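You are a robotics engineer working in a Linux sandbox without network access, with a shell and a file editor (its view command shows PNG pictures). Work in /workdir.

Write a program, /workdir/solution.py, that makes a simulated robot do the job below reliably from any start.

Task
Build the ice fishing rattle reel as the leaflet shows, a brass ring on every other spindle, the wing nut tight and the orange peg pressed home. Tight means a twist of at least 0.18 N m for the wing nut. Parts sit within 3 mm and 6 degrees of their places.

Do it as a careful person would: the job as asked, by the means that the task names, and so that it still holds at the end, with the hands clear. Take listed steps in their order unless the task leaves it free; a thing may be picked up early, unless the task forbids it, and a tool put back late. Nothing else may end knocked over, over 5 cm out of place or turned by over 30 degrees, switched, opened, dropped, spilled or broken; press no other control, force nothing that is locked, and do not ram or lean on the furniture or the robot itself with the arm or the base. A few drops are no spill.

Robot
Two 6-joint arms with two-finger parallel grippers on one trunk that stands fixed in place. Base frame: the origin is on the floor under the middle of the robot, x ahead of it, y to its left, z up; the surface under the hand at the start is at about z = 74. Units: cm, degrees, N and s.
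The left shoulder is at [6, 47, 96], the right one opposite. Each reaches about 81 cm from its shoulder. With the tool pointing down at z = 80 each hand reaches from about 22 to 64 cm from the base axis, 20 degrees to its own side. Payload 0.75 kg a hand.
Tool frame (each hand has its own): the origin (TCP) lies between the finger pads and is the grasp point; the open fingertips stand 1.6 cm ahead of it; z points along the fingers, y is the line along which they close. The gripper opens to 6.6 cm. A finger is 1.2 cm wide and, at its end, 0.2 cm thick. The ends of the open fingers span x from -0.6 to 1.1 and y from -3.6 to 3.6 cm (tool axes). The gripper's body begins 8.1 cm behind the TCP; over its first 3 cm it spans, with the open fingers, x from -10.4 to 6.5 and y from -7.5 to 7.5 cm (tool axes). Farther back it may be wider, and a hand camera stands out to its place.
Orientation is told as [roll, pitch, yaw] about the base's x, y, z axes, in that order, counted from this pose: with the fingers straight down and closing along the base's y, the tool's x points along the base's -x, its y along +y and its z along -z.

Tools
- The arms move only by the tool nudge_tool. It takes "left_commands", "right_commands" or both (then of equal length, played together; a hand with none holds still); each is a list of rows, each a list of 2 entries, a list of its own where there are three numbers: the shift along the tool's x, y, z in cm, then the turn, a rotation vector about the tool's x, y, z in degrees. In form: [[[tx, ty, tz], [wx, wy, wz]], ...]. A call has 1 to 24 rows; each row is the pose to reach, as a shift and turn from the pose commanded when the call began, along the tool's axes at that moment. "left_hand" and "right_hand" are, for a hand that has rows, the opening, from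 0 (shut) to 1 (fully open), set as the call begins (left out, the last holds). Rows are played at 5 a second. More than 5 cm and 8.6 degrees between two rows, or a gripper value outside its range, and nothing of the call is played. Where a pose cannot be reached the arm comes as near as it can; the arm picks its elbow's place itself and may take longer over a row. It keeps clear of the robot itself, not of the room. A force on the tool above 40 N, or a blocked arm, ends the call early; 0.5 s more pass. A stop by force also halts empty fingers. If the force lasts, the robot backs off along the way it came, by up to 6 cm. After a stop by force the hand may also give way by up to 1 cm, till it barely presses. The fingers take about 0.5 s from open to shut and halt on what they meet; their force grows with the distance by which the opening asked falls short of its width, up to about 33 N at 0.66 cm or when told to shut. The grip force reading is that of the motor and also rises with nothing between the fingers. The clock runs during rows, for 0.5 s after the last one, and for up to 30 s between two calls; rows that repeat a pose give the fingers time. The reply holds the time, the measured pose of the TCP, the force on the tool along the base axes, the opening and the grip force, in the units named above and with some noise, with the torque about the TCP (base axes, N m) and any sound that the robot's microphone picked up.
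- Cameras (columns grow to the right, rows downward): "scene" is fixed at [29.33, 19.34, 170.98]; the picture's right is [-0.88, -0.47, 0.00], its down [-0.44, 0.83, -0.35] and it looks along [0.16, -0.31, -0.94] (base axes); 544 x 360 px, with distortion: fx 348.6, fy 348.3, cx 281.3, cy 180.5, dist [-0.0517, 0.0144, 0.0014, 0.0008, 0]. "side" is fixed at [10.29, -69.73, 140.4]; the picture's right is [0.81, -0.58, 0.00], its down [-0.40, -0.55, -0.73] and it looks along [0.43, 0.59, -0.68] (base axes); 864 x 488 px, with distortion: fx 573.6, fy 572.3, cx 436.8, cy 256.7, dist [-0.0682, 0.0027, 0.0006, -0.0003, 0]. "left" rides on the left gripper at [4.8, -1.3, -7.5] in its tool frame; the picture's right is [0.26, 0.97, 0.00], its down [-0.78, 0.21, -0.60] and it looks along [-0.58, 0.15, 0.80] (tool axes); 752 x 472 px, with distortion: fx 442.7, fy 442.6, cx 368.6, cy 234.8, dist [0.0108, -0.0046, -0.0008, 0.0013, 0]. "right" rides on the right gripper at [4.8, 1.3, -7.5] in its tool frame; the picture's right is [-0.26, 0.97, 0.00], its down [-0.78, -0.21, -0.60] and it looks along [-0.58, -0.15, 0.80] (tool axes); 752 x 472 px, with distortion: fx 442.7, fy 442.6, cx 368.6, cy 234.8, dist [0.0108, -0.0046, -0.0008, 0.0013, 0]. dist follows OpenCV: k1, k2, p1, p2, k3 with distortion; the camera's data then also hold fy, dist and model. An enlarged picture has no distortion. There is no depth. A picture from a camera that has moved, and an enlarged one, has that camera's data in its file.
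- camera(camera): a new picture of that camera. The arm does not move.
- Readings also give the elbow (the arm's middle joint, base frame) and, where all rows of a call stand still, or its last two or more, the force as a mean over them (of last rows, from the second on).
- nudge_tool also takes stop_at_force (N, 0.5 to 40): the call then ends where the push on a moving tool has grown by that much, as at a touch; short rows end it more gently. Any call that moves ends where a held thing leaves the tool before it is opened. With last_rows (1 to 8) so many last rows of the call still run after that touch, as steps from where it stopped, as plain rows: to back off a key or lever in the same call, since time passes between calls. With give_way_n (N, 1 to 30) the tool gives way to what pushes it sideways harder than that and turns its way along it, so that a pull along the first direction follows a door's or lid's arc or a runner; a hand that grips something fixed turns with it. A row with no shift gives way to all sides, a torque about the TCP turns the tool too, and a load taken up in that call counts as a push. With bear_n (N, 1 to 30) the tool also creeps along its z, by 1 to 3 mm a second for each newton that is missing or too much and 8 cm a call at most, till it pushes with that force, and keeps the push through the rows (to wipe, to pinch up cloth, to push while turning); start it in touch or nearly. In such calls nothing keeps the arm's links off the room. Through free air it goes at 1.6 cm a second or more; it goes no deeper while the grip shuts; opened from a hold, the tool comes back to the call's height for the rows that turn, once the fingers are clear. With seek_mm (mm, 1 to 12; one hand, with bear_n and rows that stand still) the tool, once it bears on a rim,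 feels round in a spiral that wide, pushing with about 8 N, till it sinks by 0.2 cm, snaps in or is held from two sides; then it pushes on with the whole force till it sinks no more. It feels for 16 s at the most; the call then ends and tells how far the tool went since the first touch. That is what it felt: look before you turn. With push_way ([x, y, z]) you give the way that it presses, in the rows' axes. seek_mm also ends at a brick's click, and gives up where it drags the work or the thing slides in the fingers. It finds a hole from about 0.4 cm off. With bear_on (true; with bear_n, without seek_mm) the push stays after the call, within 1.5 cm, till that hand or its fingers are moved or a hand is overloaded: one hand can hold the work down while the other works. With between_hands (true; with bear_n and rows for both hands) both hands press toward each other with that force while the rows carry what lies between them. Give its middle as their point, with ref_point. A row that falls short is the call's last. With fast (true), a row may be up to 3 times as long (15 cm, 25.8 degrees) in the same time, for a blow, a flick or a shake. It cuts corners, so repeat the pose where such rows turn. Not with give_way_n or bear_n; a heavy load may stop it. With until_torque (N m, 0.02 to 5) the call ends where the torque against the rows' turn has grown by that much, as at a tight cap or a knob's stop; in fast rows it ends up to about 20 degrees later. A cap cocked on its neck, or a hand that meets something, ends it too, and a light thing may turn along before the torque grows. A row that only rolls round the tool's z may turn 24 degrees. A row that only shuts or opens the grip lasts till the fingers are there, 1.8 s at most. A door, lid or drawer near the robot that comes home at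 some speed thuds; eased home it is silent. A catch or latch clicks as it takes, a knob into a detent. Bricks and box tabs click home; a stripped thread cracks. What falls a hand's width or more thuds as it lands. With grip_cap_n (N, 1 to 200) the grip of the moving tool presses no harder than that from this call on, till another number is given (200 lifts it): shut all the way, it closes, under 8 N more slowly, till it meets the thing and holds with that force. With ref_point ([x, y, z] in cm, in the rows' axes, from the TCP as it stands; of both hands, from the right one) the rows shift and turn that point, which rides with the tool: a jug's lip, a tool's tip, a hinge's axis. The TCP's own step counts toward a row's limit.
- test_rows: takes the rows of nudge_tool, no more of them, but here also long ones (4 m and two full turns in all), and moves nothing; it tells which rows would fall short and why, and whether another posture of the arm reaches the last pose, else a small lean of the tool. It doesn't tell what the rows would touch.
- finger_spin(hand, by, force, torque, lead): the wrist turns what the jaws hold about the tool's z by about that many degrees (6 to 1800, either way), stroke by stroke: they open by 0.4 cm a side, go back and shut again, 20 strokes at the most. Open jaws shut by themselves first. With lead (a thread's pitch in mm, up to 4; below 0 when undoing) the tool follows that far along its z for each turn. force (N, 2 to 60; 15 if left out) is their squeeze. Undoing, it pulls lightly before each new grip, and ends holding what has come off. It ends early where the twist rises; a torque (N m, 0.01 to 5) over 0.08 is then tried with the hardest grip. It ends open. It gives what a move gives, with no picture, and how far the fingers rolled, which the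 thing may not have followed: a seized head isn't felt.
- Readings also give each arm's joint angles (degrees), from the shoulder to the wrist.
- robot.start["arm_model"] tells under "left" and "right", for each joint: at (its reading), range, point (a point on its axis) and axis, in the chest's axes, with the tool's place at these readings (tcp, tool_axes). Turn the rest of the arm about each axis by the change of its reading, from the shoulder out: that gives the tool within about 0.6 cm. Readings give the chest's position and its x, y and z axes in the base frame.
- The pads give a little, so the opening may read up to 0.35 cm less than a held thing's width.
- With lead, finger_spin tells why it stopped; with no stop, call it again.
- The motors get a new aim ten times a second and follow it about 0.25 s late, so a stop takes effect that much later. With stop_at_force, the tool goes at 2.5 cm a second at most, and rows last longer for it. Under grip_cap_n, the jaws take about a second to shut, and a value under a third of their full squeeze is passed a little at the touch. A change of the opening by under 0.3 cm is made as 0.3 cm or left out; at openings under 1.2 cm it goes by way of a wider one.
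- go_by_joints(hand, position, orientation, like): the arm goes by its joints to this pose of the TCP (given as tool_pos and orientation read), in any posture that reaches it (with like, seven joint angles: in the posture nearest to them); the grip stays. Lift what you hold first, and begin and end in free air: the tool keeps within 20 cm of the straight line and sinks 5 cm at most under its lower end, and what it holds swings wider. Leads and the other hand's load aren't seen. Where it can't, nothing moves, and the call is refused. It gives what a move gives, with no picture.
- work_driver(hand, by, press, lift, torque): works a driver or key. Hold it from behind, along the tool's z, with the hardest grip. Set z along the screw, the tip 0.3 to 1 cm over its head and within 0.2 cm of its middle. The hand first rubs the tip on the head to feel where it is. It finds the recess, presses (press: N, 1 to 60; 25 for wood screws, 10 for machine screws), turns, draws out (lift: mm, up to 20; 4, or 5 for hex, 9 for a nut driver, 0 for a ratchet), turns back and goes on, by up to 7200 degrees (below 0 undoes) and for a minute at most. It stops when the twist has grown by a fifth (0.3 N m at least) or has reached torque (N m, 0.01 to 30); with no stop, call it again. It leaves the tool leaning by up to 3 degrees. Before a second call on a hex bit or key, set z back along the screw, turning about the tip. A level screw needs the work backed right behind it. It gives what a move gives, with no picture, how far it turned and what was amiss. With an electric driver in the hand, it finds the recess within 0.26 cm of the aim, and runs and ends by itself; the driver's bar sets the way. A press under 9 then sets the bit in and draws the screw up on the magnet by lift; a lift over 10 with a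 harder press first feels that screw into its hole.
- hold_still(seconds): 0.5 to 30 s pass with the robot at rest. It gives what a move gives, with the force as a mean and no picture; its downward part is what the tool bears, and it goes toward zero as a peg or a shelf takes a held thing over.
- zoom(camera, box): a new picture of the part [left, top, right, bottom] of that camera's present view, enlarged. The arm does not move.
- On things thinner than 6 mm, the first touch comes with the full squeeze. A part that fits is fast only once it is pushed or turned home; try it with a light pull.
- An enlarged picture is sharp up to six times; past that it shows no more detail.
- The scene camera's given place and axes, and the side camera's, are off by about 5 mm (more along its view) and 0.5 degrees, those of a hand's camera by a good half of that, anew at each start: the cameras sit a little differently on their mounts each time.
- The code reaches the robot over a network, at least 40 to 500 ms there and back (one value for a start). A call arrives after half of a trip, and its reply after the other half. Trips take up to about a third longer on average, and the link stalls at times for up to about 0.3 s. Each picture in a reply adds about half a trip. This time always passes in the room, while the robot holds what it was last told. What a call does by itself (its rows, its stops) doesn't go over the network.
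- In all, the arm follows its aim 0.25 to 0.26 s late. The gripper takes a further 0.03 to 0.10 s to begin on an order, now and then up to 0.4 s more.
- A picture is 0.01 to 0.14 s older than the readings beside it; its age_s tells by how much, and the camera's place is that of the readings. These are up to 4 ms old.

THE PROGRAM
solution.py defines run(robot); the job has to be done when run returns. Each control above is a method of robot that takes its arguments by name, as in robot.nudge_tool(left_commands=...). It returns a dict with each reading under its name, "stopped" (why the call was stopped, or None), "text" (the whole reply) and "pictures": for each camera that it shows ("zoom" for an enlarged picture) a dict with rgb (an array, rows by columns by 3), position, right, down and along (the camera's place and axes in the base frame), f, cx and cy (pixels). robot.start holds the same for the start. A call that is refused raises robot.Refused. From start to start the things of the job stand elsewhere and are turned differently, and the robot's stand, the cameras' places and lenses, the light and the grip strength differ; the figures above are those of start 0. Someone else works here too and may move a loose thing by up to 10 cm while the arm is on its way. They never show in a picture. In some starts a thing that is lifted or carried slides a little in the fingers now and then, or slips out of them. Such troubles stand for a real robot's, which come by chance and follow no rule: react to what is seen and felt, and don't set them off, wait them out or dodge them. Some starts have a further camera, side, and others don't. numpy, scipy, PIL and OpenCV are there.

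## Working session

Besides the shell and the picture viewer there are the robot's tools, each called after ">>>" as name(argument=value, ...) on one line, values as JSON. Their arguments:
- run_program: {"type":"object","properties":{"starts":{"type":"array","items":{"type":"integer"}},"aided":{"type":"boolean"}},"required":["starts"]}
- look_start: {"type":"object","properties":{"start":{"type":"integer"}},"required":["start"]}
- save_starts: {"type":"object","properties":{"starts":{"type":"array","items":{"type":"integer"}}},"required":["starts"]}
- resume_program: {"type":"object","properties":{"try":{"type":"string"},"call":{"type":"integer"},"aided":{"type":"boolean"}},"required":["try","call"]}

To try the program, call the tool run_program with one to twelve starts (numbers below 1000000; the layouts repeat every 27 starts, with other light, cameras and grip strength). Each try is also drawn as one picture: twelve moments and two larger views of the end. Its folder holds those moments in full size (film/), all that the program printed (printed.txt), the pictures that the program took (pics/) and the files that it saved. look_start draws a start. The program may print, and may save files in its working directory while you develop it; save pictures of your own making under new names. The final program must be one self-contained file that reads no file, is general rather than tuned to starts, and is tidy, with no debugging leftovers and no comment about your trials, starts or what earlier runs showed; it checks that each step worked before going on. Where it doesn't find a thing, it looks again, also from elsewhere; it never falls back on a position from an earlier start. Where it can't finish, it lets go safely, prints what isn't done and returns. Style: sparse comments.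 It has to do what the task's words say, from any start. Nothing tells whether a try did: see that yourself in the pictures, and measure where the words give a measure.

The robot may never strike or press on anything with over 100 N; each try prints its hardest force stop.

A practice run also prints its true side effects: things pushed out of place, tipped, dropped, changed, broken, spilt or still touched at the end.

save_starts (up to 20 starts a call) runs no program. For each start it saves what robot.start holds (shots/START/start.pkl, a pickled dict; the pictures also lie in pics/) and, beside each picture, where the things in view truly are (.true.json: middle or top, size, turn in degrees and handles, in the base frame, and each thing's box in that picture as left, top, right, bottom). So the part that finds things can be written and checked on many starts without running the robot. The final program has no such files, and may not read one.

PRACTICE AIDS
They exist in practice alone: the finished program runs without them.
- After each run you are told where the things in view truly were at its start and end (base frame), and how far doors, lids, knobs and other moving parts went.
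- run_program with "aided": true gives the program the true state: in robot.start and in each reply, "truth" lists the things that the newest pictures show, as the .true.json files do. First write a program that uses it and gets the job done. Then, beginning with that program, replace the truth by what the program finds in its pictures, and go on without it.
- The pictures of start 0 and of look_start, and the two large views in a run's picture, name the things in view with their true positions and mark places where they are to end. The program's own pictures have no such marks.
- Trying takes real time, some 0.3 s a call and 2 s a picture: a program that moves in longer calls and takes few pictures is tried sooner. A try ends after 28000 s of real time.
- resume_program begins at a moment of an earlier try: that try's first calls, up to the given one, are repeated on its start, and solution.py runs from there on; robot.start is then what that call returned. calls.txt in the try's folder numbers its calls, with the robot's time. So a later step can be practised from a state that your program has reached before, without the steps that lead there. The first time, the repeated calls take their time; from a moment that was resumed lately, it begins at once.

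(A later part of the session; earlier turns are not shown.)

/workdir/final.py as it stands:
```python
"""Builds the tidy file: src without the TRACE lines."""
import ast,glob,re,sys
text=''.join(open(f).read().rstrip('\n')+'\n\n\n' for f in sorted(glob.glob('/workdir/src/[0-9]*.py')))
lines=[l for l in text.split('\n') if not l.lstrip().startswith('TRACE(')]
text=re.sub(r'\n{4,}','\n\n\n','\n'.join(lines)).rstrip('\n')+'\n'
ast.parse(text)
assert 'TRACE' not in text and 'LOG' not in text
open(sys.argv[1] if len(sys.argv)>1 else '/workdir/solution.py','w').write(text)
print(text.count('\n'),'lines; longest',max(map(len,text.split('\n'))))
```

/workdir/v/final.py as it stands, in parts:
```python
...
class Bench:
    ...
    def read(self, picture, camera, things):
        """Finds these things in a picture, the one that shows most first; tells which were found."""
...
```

```bash
cd /workdir; cat src/55_survey.py src/75_hunt.py src/90_run.py
```

```text
# ---------------------------------------------------------------- the view from above

SCALE = 11
NEAR, FAR = np.array([12., -58]), np.array([86., 66])


def from_above(picture, camera, zoom=None):
    """Redraws a picture as if its camera looked straight down, sharpened by enlargements; gives it and its camera."""
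    eye = camera.at()[:3, 3]
    y, x = np.meshgrid(np.arange(FAR[1], NEAR[1], -1 / SCALE), np.arange(FAR[0], NEAR[0], -1 / SCALE))
    points = apply(inv(camera.at()), np.stack([x, y, 0 * x + TABLE], -1))
    spots = picture.pixel(points)
    shown = picture.shows(spots) & (np.hypot(x - eye[0], y - eye[1]) < 1.3 * (eye[2] - TABLE))
    plain = sample(picture.rgb, spots) * shown[..., None].astype('u1')
    rgb = plain.copy()
    if zoom:
        size = picture.size / min(6, SCALE * np.median(points[..., 2]) / picture.f[0])
        for box in tiles(spots[shown & (x > 17) & (x < 75)][::37], size, picture.size):
            tile = zoom(box)
            uv = tile.pixel(points)
            inside = tile.shows(uv, 1) & shown
            fine = sample(tile.rgb, uv)[inside]
            if len(fine):
                rgb[inside] = (fine * np.median((plain[inside] + 1.) / (fine + 1.), axis=0)).clip(0, 255)
    view = Picture(dict(rgb=rgb, position=eye, right=[0, -1, 0], down=[-1, 0, 0], along=[0, 0, -1],
                        f=SCALE * (eye[2] - TABLE), cx=SCALE * (FAR[1] - eye[1]), cy=SCALE * (FAR[0] - eye[0])))
    return view, Seat(camera, inv(camera.at()) @ view.T)


def tiles(spots, size, limit):
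    """Overlapping boxes of one size that cover these pixels."""
    step = size - 10
    for v in np.arange(spots[:, 1].min(), spots[:, 1].max(), step[1]):
        row = spots[(spots[:, 1] >= v) & (spots[:, 1] <= v + step[1]), 0]
        for u in np.arange(row.min(), row.max(), step[0]):
            corner = np.clip([u - 5, v - 5], 0, limit - size)
            yield [int(c) for c in np.r_[corner, corner + size]]


def colours(picture):
    """For each colour, from 0 to 1, how much each pixel stands out from the bench in that way."""
    def ramp(v, low, high):
        return np.clip((v - low) / (high - low), 0, 1)
    level = np.log(cv2.GaussianBlur(picture.rgb, (0, 0), .8).astype('f4') + 6)
    ground = cv2.medianBlur(cv2.resize(picture.rgb, None, fx=1 / 8, fy=1 / 8, interpolation=cv2.INTER_AREA), 31)
    light = (level - np.log(cv2.resize(ground, level.shape[1::-1]).astype('f4') + 6)).mean(2)
    r, g, b = cv2.split(level - np.median(level[picture.rgb.any(2)], axis=0))
    plain = 1 - ramp(r - b, .12, .3)
    slope = np.linalg.norm(np.dstack([cv2.Sobel(picture.tone, -1, k, 1 - k) for k in (0, 1)]), axis=2) / 8
    glints = ramp(cv2.GaussianBlur(slope, (0, 0), 1.5), 5, 14)
    return {'tan': 1 - plain, 'red': ramp(r - g, .3, .55), 'green': ramp(g - r, .08, .25),
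            'white': plain * ramp(light, .1, .25), 'black': plain * ramp(-light, .22, .5),
            'steel': glints, 'brass': glints * (1 - .35 * plain)}


def silhouette(picture, points):
    mask, uv = np.zeros(picture.size[::-1], 'u1'), picture.pixel(points[points[:, 2] > 2])
    return cv2.fillConvexPoly(mask, cv2.convexHull(uv.round().astype('i4')), 1) if len(uv) else mask


def on_bench(picture, uv, height=0.):
    """The points at this height that show in these pixels of the view from above."""
    depth = picture.T[2, 3] - TABLE - height
    return apply(picture.T, np.insert((np.asarray(uv) - picture.centre) / picture.f, 2, 1, axis=-1) * depth)


def find_leaflet(picture):
    """The pose of the middle of the leaflet's foot."""
    blue = cv2.blur(picture.rgb[..., 2], (3, 3))
    far = blue[:len(blue) // 3]
    paper = blue > (np.percentile(far, 95) + np.median(blue[blue > 0])) / 2
    paper = cv2.morphologyEx(paper.astype('u1'), cv2.MORPH_CLOSE, np.ones((7, 7)))
    paper = cv2.morphologyEx(paper, cv2.MORPH_OPEN, np.ones((5, 5)))
    outlines = cv2.findContours(paper, cv2.RETR_EXTERNAL, cv2.CHAIN_APPROX_SIMPLE)[0]
    hull = cv2.convexHull(max(outlines, key=lambda c: cv2.contourArea(c) * (c[:, 0, 1].min() < len(far))))
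    corners = on_bench(picture, cv2.approxPolyDP(hull, .8 * SCALE, True)[:, 0])
    a, b = max(zip(corners, np.roll(corners, -1, axis=0)), key=lambda side: side[1][1] - side[0][1])
    return upright(*(a + b)[:2] / 2, TABLE, bearing(b - a) - np.pi / 2)


def find_edge(picture):
    """How far ahead of the robot the bench begins."""
    slope = np.linalg.norm(picture.tone[4:] - picture.tone[:-4], axis=2)[:, 27 * SCALE:-24 * SCALE]
    slope = np.median(cv2.dilate(slope, np.ones((7, 1))), axis=1)
    x = FAR[0] - (np.arange(len(slope)) + 5) / SCALE
    return np.r_[x[(x < 34) & (slope > 9 + 1.3 * np.median(slope))], 16][0]


def likely_places(picture, stain, shape, period, count):
    """The poses on the bench at which the shape's footprint is most filled and least surrounded by its colour."""
    low = shape.skin[shape.skin[:, 2] < 3.3]
    size, height = np.linalg.norm(low[:, :2], axis=1).max(), low[:, 2].max() * .7
    step = 1 if size < 2.5 else 2 if size < 5 else 4
    stain = cv2.resize(stain, None, fx=1 / step, fy=1 / step, interpolation=cv2.INTER_AREA)
    r, rim = int((size + 1.2) * SCALE / step), int(.9 * SCALE / step)
    turns = spaced(0, period, min(1.2 / size, .4))[:-1] if period else [0.]
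    scores = []
    for a in turns:
        inner = np.zeros((2 * r + 1, 2 * r + 1), 'f4')
        cv2.fillConvexPoly(inner, cv2.convexHull(np.round(r - (low @ rz(a).T)[:, 1::-1] * SCALE / step).astype('i4')), 1)
        outer = cv2.dilate(inner, cv2.getStructuringElement(cv2.MORPH_ELLIPSE, (2 * rim + 1,) * 2)) - inner
        scores.append(cv2.filter2D(stain, -1, inner / inner.sum() - outer / outer.sum()))
    score, ways, places = np.max(scores, 0), np.argmax(scores, 0), []
    while len(places) < count and score.max() > .15:
        v, u = np.unravel_index(score.argmax(), score.shape)
        x, y, _ = on_bench(picture, (np.array([u, v]) + .5) * step - .5, height)
        places.append(upright(x, y, TABLE, turns[ways[v, u]]))
        cv2.circle(score, (int(u), int(v)), max(r // 3, int(2 * SCALE / step)), 0, -1)
    return places


class Surveyor(Bench):
    def __init__(self, robot):
        super().__init__(robot)
        self.scene = Frame(self.belief, None, Picture(robot.start['pictures']['scene']).T, spread(.5, 1, .5, .5))
        self.leaflet = self.edge = self.cage = None
        counts = {'disc': 2, 'ring': 3, 'spindle': 6}
        self.parts = {name: [self.add(name) for _ in range(counts.get(name, 1))] for name in KINDS}
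        self.holders = self.base, self.rack, self.tray = [self.parts[name][0] for name in ('reel arm', 'rack', 'tray')]
        for spindle, T in zip(self.parts['spindle'], RACK_SEATS):
            spindle.put(self.rack, T, spread(.1, .02, 1.5, 0))
        for name, T in TRAY_SEATS.items():
            self.parts[name][0].put(self.tray, T, spread(.15, .02, .1, 0))
        for thing in self.things:
            thing.home = thing.parent and Seat(thing.parent, thing.local())

    def loose(self):
        return [t for t in self.things if t.parent is None]

    def whole(self, thing):
        """The shape of a thing with all that sits on it."""
        return Group(*[(t.shape, inv(thing.at()) @ t.at()) for t in self.things if thing in t.hosts()])

    def glance(self, view, camera, thing):
        """The arguments for finding a thing, with all on it, in a view from above."""
        shape, back = self.whole(thing), inv(camera.at())
        uv = view.pixel(apply(back @ thing.at(), shape.skin))
        near = [t for t in self.things if thing not in t.hosts() and np.linalg.norm(t.place() - thing.place()) < 25]
        return dict(picture=view.crop((uv.min(0) + uv.max(0)) / 2, np.ptp(uv, axis=0) / 2 + 5 * SCALE), camera=camera,
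                    thing=thing, shape=shape, cover=Group(*[(t.shape, back @ t.at()) for t in near]))

    def locate(self, view, camera, stains, thing):
        """Looks for a lost thing all over the bench, save where other things are; tells whether it was found."""
        back = inv(camera.at())
        taken = (~view.rgb.any(2)).astype('u1')
        taken[int((FAR[0] - self.edge + 3) * SCALE):] = 1
        solids = [(t.shape.skin, t.at()) for t in self.things if not t.lost()] + [(LEAFLET.points, self.leaflet.at())]
        solids += [(PLATFORM.points, np.eye(4))] + [(thing.shape.skin, T) for T in thing.mirages]
        solids += [(shape.points, arm.at() @ T) for arm in self.arms for shape, T in jaws(arm.width)]
        for points, T in solids:
            taken |= silhouette(view, apply(back @ T, points))
        stain = stains[thing.kind.colour] * (1 - cv2.dilate(taken, np.ones((9, 9))))
        shape, best = self.whole(thing), (.75, None)
        for lie in thing.kind.lies:
            period = thing.period if lie is STANDING else np.pi if thing.shape.reversible else 2 * np.pi
            turn = 0 if not period else 30 if period < 2 else 60 / np.ptp(shape.skin, axis=0).max() ** .7
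            for T in likely_places(view, stain, Group((shape, lie)), period, 5):
                thing.put(None, T, spread(.6, .02, .1, turn), lie)
                glance = self.glance(view, camera, thing)
                score, found = match(**glance)
                if score > .5 and glance['picture'].support(shape, found[1], glance['cover'])[0] > .4:
                    fill = cv2.mean(stain, silhouette(view, apply(found[1], shape.skin)))[0]
                    TRACE('note', '    ', thing.name, T[:2, 3], round(fill, 2), round(score, 2), level=1.5)
                    if fill > .3 and score + .4 * fill > best[0]:
                        T = camera.at() @ found[1] @ inv(lie)
                        best = score + .4 * fill, (upright(*T[:2, 3], TABLE, yaw_of(T)), spread(1, .02, .1, min(turn, 9)), lie)
        if best[1]:
            thing.put(None, *best[1])
        if not (best[1] and sight(**self.glance(view, camera, thing), least=.4)):
            thing.hide()
        return not thing.lost()

    def locate_lost(self, view, camera, things):
        """Gives those of these things that were lost and have been found."""
        stains = colours(view)
        return [t for t in things if t.parent is None and t.lost() and self.locate(view, camera, stains, t)]

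    def overview(self):
        view, camera = from_above(Picture(self.robot.camera(camera='scene')['pictures']['scene']), self.scene,
                                  lambda box: Picture(self.robot.zoom(camera='scene', box=box)['pictures']['zoom']))
        if self.leaflet is None:
            self.leaflet, self.edge = Seat(self.scene, inv(self.scene.at()) @ find_leaflet(view)), find_edge(view)
        return view, camera

    def take_stock(self, view, camera):
        """Looks for the loose things where they were, and for the holders anywhere; gives those left in doubt."""
        missed = {}
        for thing in self.loose():
            thing.mirages = []
            if not thing.lost():
                thing.loosen(spread(.3, 0, 0, 2 if thing.period or thing.lying() else 0))
                if not sight(**self.glance(view, camera, thing), least=.58):
                    missed[thing] = thing.at() @ inv(thing.lie), thing.lie
                    thing.lose()
        found = self.locate_lost(view, camera, self.holders)
        for thing, (T, lie) in missed.items():
            if thing not in found:
                thing.put(None, T, spread(.4, .05, .1, 4 if thing.period or lie is not STANDING else 0), lie)
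        return [thing for thing in missed if thing not in found]


# ---------------------------------------------------------------- finding what has fallen

View = collections.namedtuple('View', 'picture T cover mask')
Lead = collections.namedtuple('Lead', 'share weight T')


class Veil:
    """Hides whatever shows on the marked pixels of a picture."""

    def __init__(self, picture, mask):
        self.picture, self.mask = picture, mask

    def hides(self, P, eye):
        return sample(self.mask, self.picture.pixel(P)[None])[0] > 0 if len(P) else np.zeros(0, bool)


def attitudes(part, step):
    """All attitudes in which a part can come to rest, about a step apart."""
    for tilt in spaced(0, np.pi / len(part.shape.flips), step):
        for azimuth in spaced(0, 2 * np.pi, step / max(np.sin(tilt), step / 6))[1:]:
            R = turn_onto(UP, rz(azimuth) @ ry(tilt) @ UP + 1e-6)
            if part.shape is not NUT:
                yield R
                continue
            for spin in spaced(0, np.pi, step)[1:]:
                if lean(part.nearest_lie(pose(R=R @ rz(spin)))[1]) < 32 * DEG:
                    yield R @ rz(spin)


class Hunter(Worker):
    def spot(self, view, camera, things):
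        """Looks for the lost ones of these things in a view from above; what was lost during the work gets a close look."""
        doubtful = [t for t in self.locate_lost(view, camera, things) if t.last is not None]
        TRACE('stock', self, view, camera, doubtful)
        refuted = [t for t in doubtful if not self.verify(t)]
        for thing in refuted:
            thing.mirages.append(thing.at())
            thing.hide()
        return refuted

    def comb(self, things):
        """Passes the hands' cameras over the bench till these things are found."""
        for arm, radius, angle in itertools.product(self.arms, (27, 42), (0, 35, 70)):
            if any(t.lost() for t in things):
                way = -arm.sign * angle * DEG
                self.use(arm)
                self.travel(arm, pose(arm.shoulder + radius * heading(way) + 6 * UP, facing(way, -10 * DEG)),
                            opening=FULL_OPENING)
                self.spot(*from_above(arm.picture(), arm.camera), self.things)

    def freeze(self, picture, arm):
        """Keeps a picture with its camera's pose, and marks the pixels at which the known things have their edges."""
        cover, T = self.cover(arm.camera), arm.camera.at()
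        mask = silhouette(picture, apply(inv(T) @ self.leaflet.at(), LEAFLET.points))
        for shape, S in cover.members:
            if shape in (FINGER, KNUCKLE):
                mask |= cv2.dilate(silhouette(picture, apply(S, shape.corners)), np.ones((11, 11)))
            else:
                P, D = picture.outline(shape, S, cover)
                strokes = picture.pixel(apply(S, np.stack([P - .2 * D, P + .2 * D], 1)))
                cv2.polylines(mask, list(strokes.round().astype('i4')), False, 1, 3)
        return View(picture, T, cover, mask)

    def hot_spots(self, views, part, place):
        """Points near a place at which the part could rest and all views show strange edges; each with the best view."""
        extent = np.ptp(part.shape.skin, axis=0) / 2
        step = max(.5, extent.max() / 6)
        P = np.array(list(itertools.product(*[np.arange(-10, 10, step)] * 2, np.arange(.4, 14, step)))) + [*place[:2], TABLE]
        known = cKDTree(np.vstack([apply(t.at(), t.shape.skin) for t in self.things]))
        P = P[np.minimum(known.query(P)[0], P[:, 2] - TABLE) < extent.max() + .5]
        heat, seen = np.zeros((2, len(views), len(P)))
        for k, (picture, T, cover, mask) in enumerate(views):
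            C = apply(inv(T), P)
            slope = np.linalg.norm(np.dstack([cv2.Sobel(picture.tone, -1, i, 1 - i) for i in (0, 1)]), axis=2) / 8
            strange = np.sqrt(np.clip(slope - 2 * picture.floor(), 0, 10)) * (1 - cv2.dilate(mask, np.ones((3, 3))))
            strange = cv2.GaussianBlur(strange.astype('f4'), (0, 0), .55 * extent.mean() * picture.f[0] / np.median(C[:, 2]))
            uv = picture.pixel(C)
            seen[k] = picture.shows(uv, 8) & ~cover.hides(C, np.zeros(3))
            heat[k] = strange[tuple(np.clip(uv, 0, picture.size - 1).astype(int).T[::-1])] * seen[k]
        score = np.sqrt(heat).sum(0) / (seen.sum(0) + .7) * (seen.sum(0) > 1)
        for _ in range(6):
            k = score.argmax()
            TRACE('note', '    hot', P[k], round(score[k], 2), heat[:, k], level=1.3)
            yield P[k], [views[i] for i in np.argsort(-heat[:, k]) if seen[i, k]]
            score *= np.linalg.norm(P - P[k], axis=1) > max(extent.max(), 1.5)

    def bear_out(self, part, T, views):
        """Draws a part from this pose onto the strange edges of all views; gives how well and how fully it meets them."""
        middle = pose(apply(T, part.shape.skin.mean(0)))
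        part.put(None, middle, spread(.5, .5, 10, 10), inv(middle) @ T)
        views = [(picture, camera, Group(cover, Veil(picture, mask))) for picture, camera, cover, mask in views]
        for picture, camera, cover in views:
            self.far_camera.put(None, camera, spread(.04, .04, .1, .1))
            share, found = match(picture, self.far_camera, part, part.shape, cover)
            if share > .4:
                part.belief.x = found[0]
                part.belief.update(self.far_camera, part, *found[1:])
            elif len(picture.outline(part.shape, inv(camera) @ part.at(), cover)[0]) > 80:
                break
        T = part.at()
        part.hide()
        shares, counts = np.array([picture.support(part.shape, inv(camera) @ T, cover) for picture, camera, cover in views]).T
        weights = np.minimum(counts / 80, 1)
        return Lead(shares @ weights / max(weights.sum(), 1.5), (shares - .35) @ counts, T)

    def deduce(self, views, part, place):
        """Finds a part, resting anyhow near a place, from the edges that nothing else accounts for."""
        middle, size = part.shape.skin.mean(0), np.ptp(part.shape.skin, axis=0).max() / 2
        turns, leads = list(attitudes(part, max(.5 / size, .15))), []
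        for spot, near in self.hot_spots(views, part, place):
            if not near or any(lead.share > .6 for lead in leads):
                break
            picture, camera, _, mask = near[0]
            target, reach = apply(inv(camera), spot), (.6 * size + .6)
            depths = spaced(-size / 2, size / 2, 6 / size) if size > 4 else [0]
            guesses = [pose(target + d * unit(target) - R @ middle, R) for d in depths for R in camera[:3, :3].T @ turns]
            found = picture.search(part.shape, guesses, Group(), reach * picture.f[0] / target[2], None, mask)
            leads += [self.bear_out(part, camera @ T, near + [v for v in views if v not in near]) for _, T in found[:6]]
        if part.shape is DISC:
            leads += [self.bear_out(part, lead.T @ pose(UP, np.diag([1, -1, -1])), views) for lead in leads if lead.share > .42]
        TRACE('leads', part, leads)
        leads = [lead for lead in leads if lead.share > .48 and apply(lead.T, part.shape.skin)[:, 2].min() > TABLE - .5]
        if leads:
            lie, T = part.nearest_lie(max(leads, key=lambda lead: lead.weight).T)
            part.put(None, T, spread(.15, .12, 4, 4), lie)
        return bool(leads)

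    def rummage(self, part, place, seats):
        """Looks at a place from several sides for a lost part, on one of these seats or resting anyhow."""
        arm, views = self.nearest_arm(place), []
        for turn, tilt in ((0, -10), (1.2, 10), (-1.2, 10)):
            if not self.face(arm, place, 27, turn, tilt * DEG):
                return False
            picture = arm.picture()
            self.read(picture, arm.camera, [t for t in self.things if np.linalg.norm(t.place() - place) < 20])
            for seat in seats:
                part.put(seat.parent, seat.T, spread(.12 if part.name == 'ring' else .06, .3, 3, 90 * bool(part.period)))
                if (self.shown(picture, arm.camera, part) > 1 and sight(picture, arm.camera, part, self.cover(arm.camera, part), .6)
                        and offset(seat.at(), part.at())[2] > -.25):
                    return True
                part.hide()
            views.append(self.freeze(picture, arm))
        TRACE('views', self, views, part, place)
        found = self.deduce(views, part, place)
        TRACE('deduced', views, part)
        return found

    def hunt(self, part, seats):
        """Searches where a lost part was last, and on everything that it may have fallen on."""
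        hosts = [(self.base, 0), (self.base, 12), (self.rack, 0), (self.tray, 5)] + [(disc, 0) for disc in self.parts['disc']]
        start, done = part.last[:3, 3], []
        places = [apply(host.at(), [x, 0, 0]) for host, x in hosts if not host.lost()] + [start]
        for place in sorted(places, key=lambda p: np.linalg.norm((p - start)[:2]) - 12 * (p is places[0])):
            place = np.r_[place[:2], TABLE + (7 if place is places[0] else 3)]
            if all(np.linalg.norm((place - other)[:2]) > 6 for other in done):
                done.append(place)
                if self.rummage(part, place, [seat for seat in seats if np.linalg.norm(seat.place() - place) < 13]):
                    return


def run(robot):
    builder = Builder(robot)
    try:
        builder.build()
        print('The rattle reel is built.')
    except Exception as trouble:
        TRACE('crash', trouble)
        print(f'Stopped: {trouble}. Not done: ' + ', '.join(builder.undone()) + '.')
            builder.let_go()
            builder.use(None)
```

```bash
cd /workdir; cat > lint.py <<'E'
import ast,sys,collections,re
src=open(sys.argv[1]).read(); tree=ast.parse(src)
loads=collections.Counter(); 
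for n in ast.walk(tree):
    if isinstance(n,ast.Name) and isinstance(n.ctx,ast.Load): loads[n.id]+=1
    if isinstance(n,ast.Attribute) and isinstance(n.ctx,ast.Load): loads['.'+n.attr]+=1
for n in tree.body:
    names=[]
    if isinstance(n,(ast.FunctionDef,ast.ClassDef)): names=[n.name]
    if isinstance(n,ast.Assign): names=[m.id for t in n.targets for m in ast.walk(t) if isinstance(m,ast.Name)]
    if isinstance(n,(ast.Import,ast.ImportFrom)): names=[a.asname or a.name for a in n.names]
    for a in names:
        if not loads[a]: print('unused global',a)
    if isinstance(n,ast.ClassDef):
        for m in n.body:
            if isinstance(m,ast.FunctionDef) and not m.name.startswith('__') and not loads['.'+m.name]: print('unused method',n.name,m.name)
for n in ast.walk(tree):
    if isinstance(n,ast.Attribute) and isinstance(n.ctx,ast.Store) and not loads['.'+n.attr]: print('unused attr',n.attr,n.lineno)
    if isinstance(n,ast.FunctionDef):
        L={m.id for m in ast.walk(n) if isinstance(m,ast.Name) and isinstance(m.ctx,ast.Load)}
        S={m.id for m in ast.walk(n) if isinstance(m,ast.Name) and isinstance(m.ctx,ast.Store)}|{a.arg for a in n.args.args}
        u=S-L-{'_','self'}
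        if u: print('unused local',n.name,n.lineno,u)
print([ (i+1,len(l)) for i,l in enumerate(src.split('\n')) if len(l)>120])
E
python lint.py v/final.py
```

```text
unused global run
unused local hides 232 {'eye'}
unused local edges 235 {'eye'}
unused local follow 827 {'q0'}
unused local hides 1769 {'eye'}
[(433, 125), (486, 123), (781, 125), (862, 121), (983, 122), (1093, 121), (1158, 127), (1218, 125), (1255, 135), (1256, 128), (1361, 126), (1370, 122), (1427, 132), (1429, 128), (1540, 123), (1545, 126), (1788, 124), (1820, 121), (1823, 125), (1831, 125), (1842, 122), (1856, 126), (1870, 121), (1874, 128), (1890, 121), (1891, 132), (1901, 126), (1981, 121), (1983, 123), (1992, 132), (2020, 130), (2040, 127), (2061, 125), (2100, 127), (2114, 123), (2183, 124), (2312, 122)]
```

```bash
cd /workdir; awk 'length>120{print NR": "$0}' v/final.py
```

```text
433:             slopes = np.array(slopes) * (1 - cv2.resize(mute.astype('f4'), small.shape[1::-1], interpolation=cv2.INTER_AREA))
486:         """The share of the outline that lies on edges, in the direction in which it is least, and the outline's length."""
781:             self.take(self.robot.go_by_joints(hand=self.side, position=self.aim[:3, 3].tolist(), orientation=angles.tolist(),
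862:         return np.array([apply(self.at(self.q + d), point) - apply(self.at(), point) for d in np.eye(6) * 1e-4]).T / 1e-4
983:             found[thing] = shown[thing] > 1 and self.find(picture, camera, thing, movable if shown[thing] > 1.5 else None)
1093:         cv2.fillConvexPoly(inner, cv2.convexHull(np.round(r - (low @ rz(a).T)[:, 1::-1] * SCALE / step).astype('i4')), 1)
1158:                         best = score + .4 * fill, (upright(*T[:2, 3], TABLE, yaw_of(T)), spread(1, .02, .1, min(turn, 9)), lie)
1218:         skins = [apply(T, shape.skin) for shape, T in [(t.shape, t.at()) for t in bench.things if t not in but] + list(more)]
1255:     ways = [(turn, way * tilt, roll, max(thing.kind.grip + .25, length / 2), thing.kind.width, (tilt - 40 * DEG) ** 2 + 14 * roll ** 2)
1256:             for turn, way in ((np.pi, 1), (0, -1)) for tilt in SLANTS for roll in ROLLS if abs(roll) + abs(tilt) / 4 < 27 * DEG]
1361:     return {arm: min(put_cost(arm, T, width, thing.kind.grip, target, around)[0] for T, width in poses) for arm in bench.arms}
1370:         return direct if direct < DETOUR else min(direct, DETOUR + easiest_pick(bench, double, [thing, *but], more, arms))
1427:     cost += over(max(bench.edge + 5, 27.5), tail[..., 0]) ** 2 + 9 * over(5, LEAFLET.distance(apply(inv(bench.leaflet.at()), tail)))
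1429:     cost += np.min([.1 * over(r, 59) ** 2 + min(.1 * over(f, 58) ** 2, 4) for r, f in zip(reaches(bench, tail), fetch)], axis=0)
1540:         return self.see(arm, *things) if self.face(arm, target, distance, turn, tilt, things[0]) else [False] * len(things)
1545:         return any(self.inspect(self.nearest_arm(middle), middle, distance, thing.hosts()[:2], turn)[0] for turn in (.7, -.7))
1788:         """Looks for the lost ones of these things in a view from above; what was lost during the work gets a close look."""
1820:         """Points near a place at which the part could rest and all views show strange edges; each with the best view."""
1823:         P = np.array(list(itertools.product(*[np.arange(-10, 10, step)] * 2, np.arange(.4, 14, step)))) + [*place[:2], TABLE]
1831:             strange = cv2.GaussianBlur(strange.astype('f4'), (0, 0), .55 * extent.mean() * picture.f[0] / np.median(C[:, 2]))
1842:         """Draws a part from this pose onto the strange edges of all views; gives how well and how fully it meets them."""
1856:         shares, counts = np.array([picture.support(part.shape, inv(camera) @ T, cover) for picture, camera, cover in views]).T
1870:             guesses = [pose(target + d * unit(target) - R @ middle, R) for d in depths for R in camera[:3, :3].T @ turns]
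1874:             leads += [self.bear_out(part, lead.T @ pose(UP, np.diag([1, -1, -1])), views) for lead in leads if lead.share > .42]
1890:                 part.put(seat.parent, seat.T, spread(.12 if part.name == 'ring' else .06, .3, 3, 90 * bool(part.period)))
1891:                 if (self.shown(picture, arm.camera, part) > 1 and sight(picture, arm.camera, part, self.cover(arm.camera, part), .6)
1901:         hosts = [(self.base, 0), (self.base, 12), (self.rack, 0), (self.tray, 5)] + [(disc, 0) for disc in self.parts['disc']]
1981:             leans = [pose(R=expm(a * DEG * heading(k * 2 * np.pi / n))) for a, n in ((9, 6), (17, 12)) for k in range(n)]
1983:         return [seat for seat in seats if all(np.linalg.norm(seat.place() - t.place()) > 1 for t in self.parts[part.name])]
1992:         if self.suspect and self.suspect not in doubtful and np.linalg.norm(self.suspect.place() - before[self.suspect][:3, 3]) < 1:
2020:         return thing in self.holders and any(disc.lost() or disc in self.spare() and disc.raised() for disc in self.parts['disc'])
2040:             found = self.inspect(arm, self.cage.place() + 3 * UP, 24, [self.cage] + [s.part for s in doubts], turn, tilt * DEG)
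2061:         near = sorted(self.fitted('spindle'), key=lambda t: gaps(apply(t.at(), t.shape.skin), stray.shape, stray.at()).min())
2100:             if cost < best[0] and (self.stands_at(site) or plan(self, self.base, Target(site, period=2 * np.pi), movable).arm):
2114:                 if gap < 1.2 and not stays or outlook(part) > easiest_pick(self, part) + 3 + DETOUR * (part.name == 'peg'):
2183:         parts.sort(key=lambda t: np.linalg.norm(t.place() - (arm.shoulder if t.parent is self.rack else self.base.place())))
2312:         push = inv(peg.at()) @ min(pushes, key=lambda T: strain(arm, T, aloft(T)) + around.cost(T, 0) + 9 * (1 + T[2, 2]))
```

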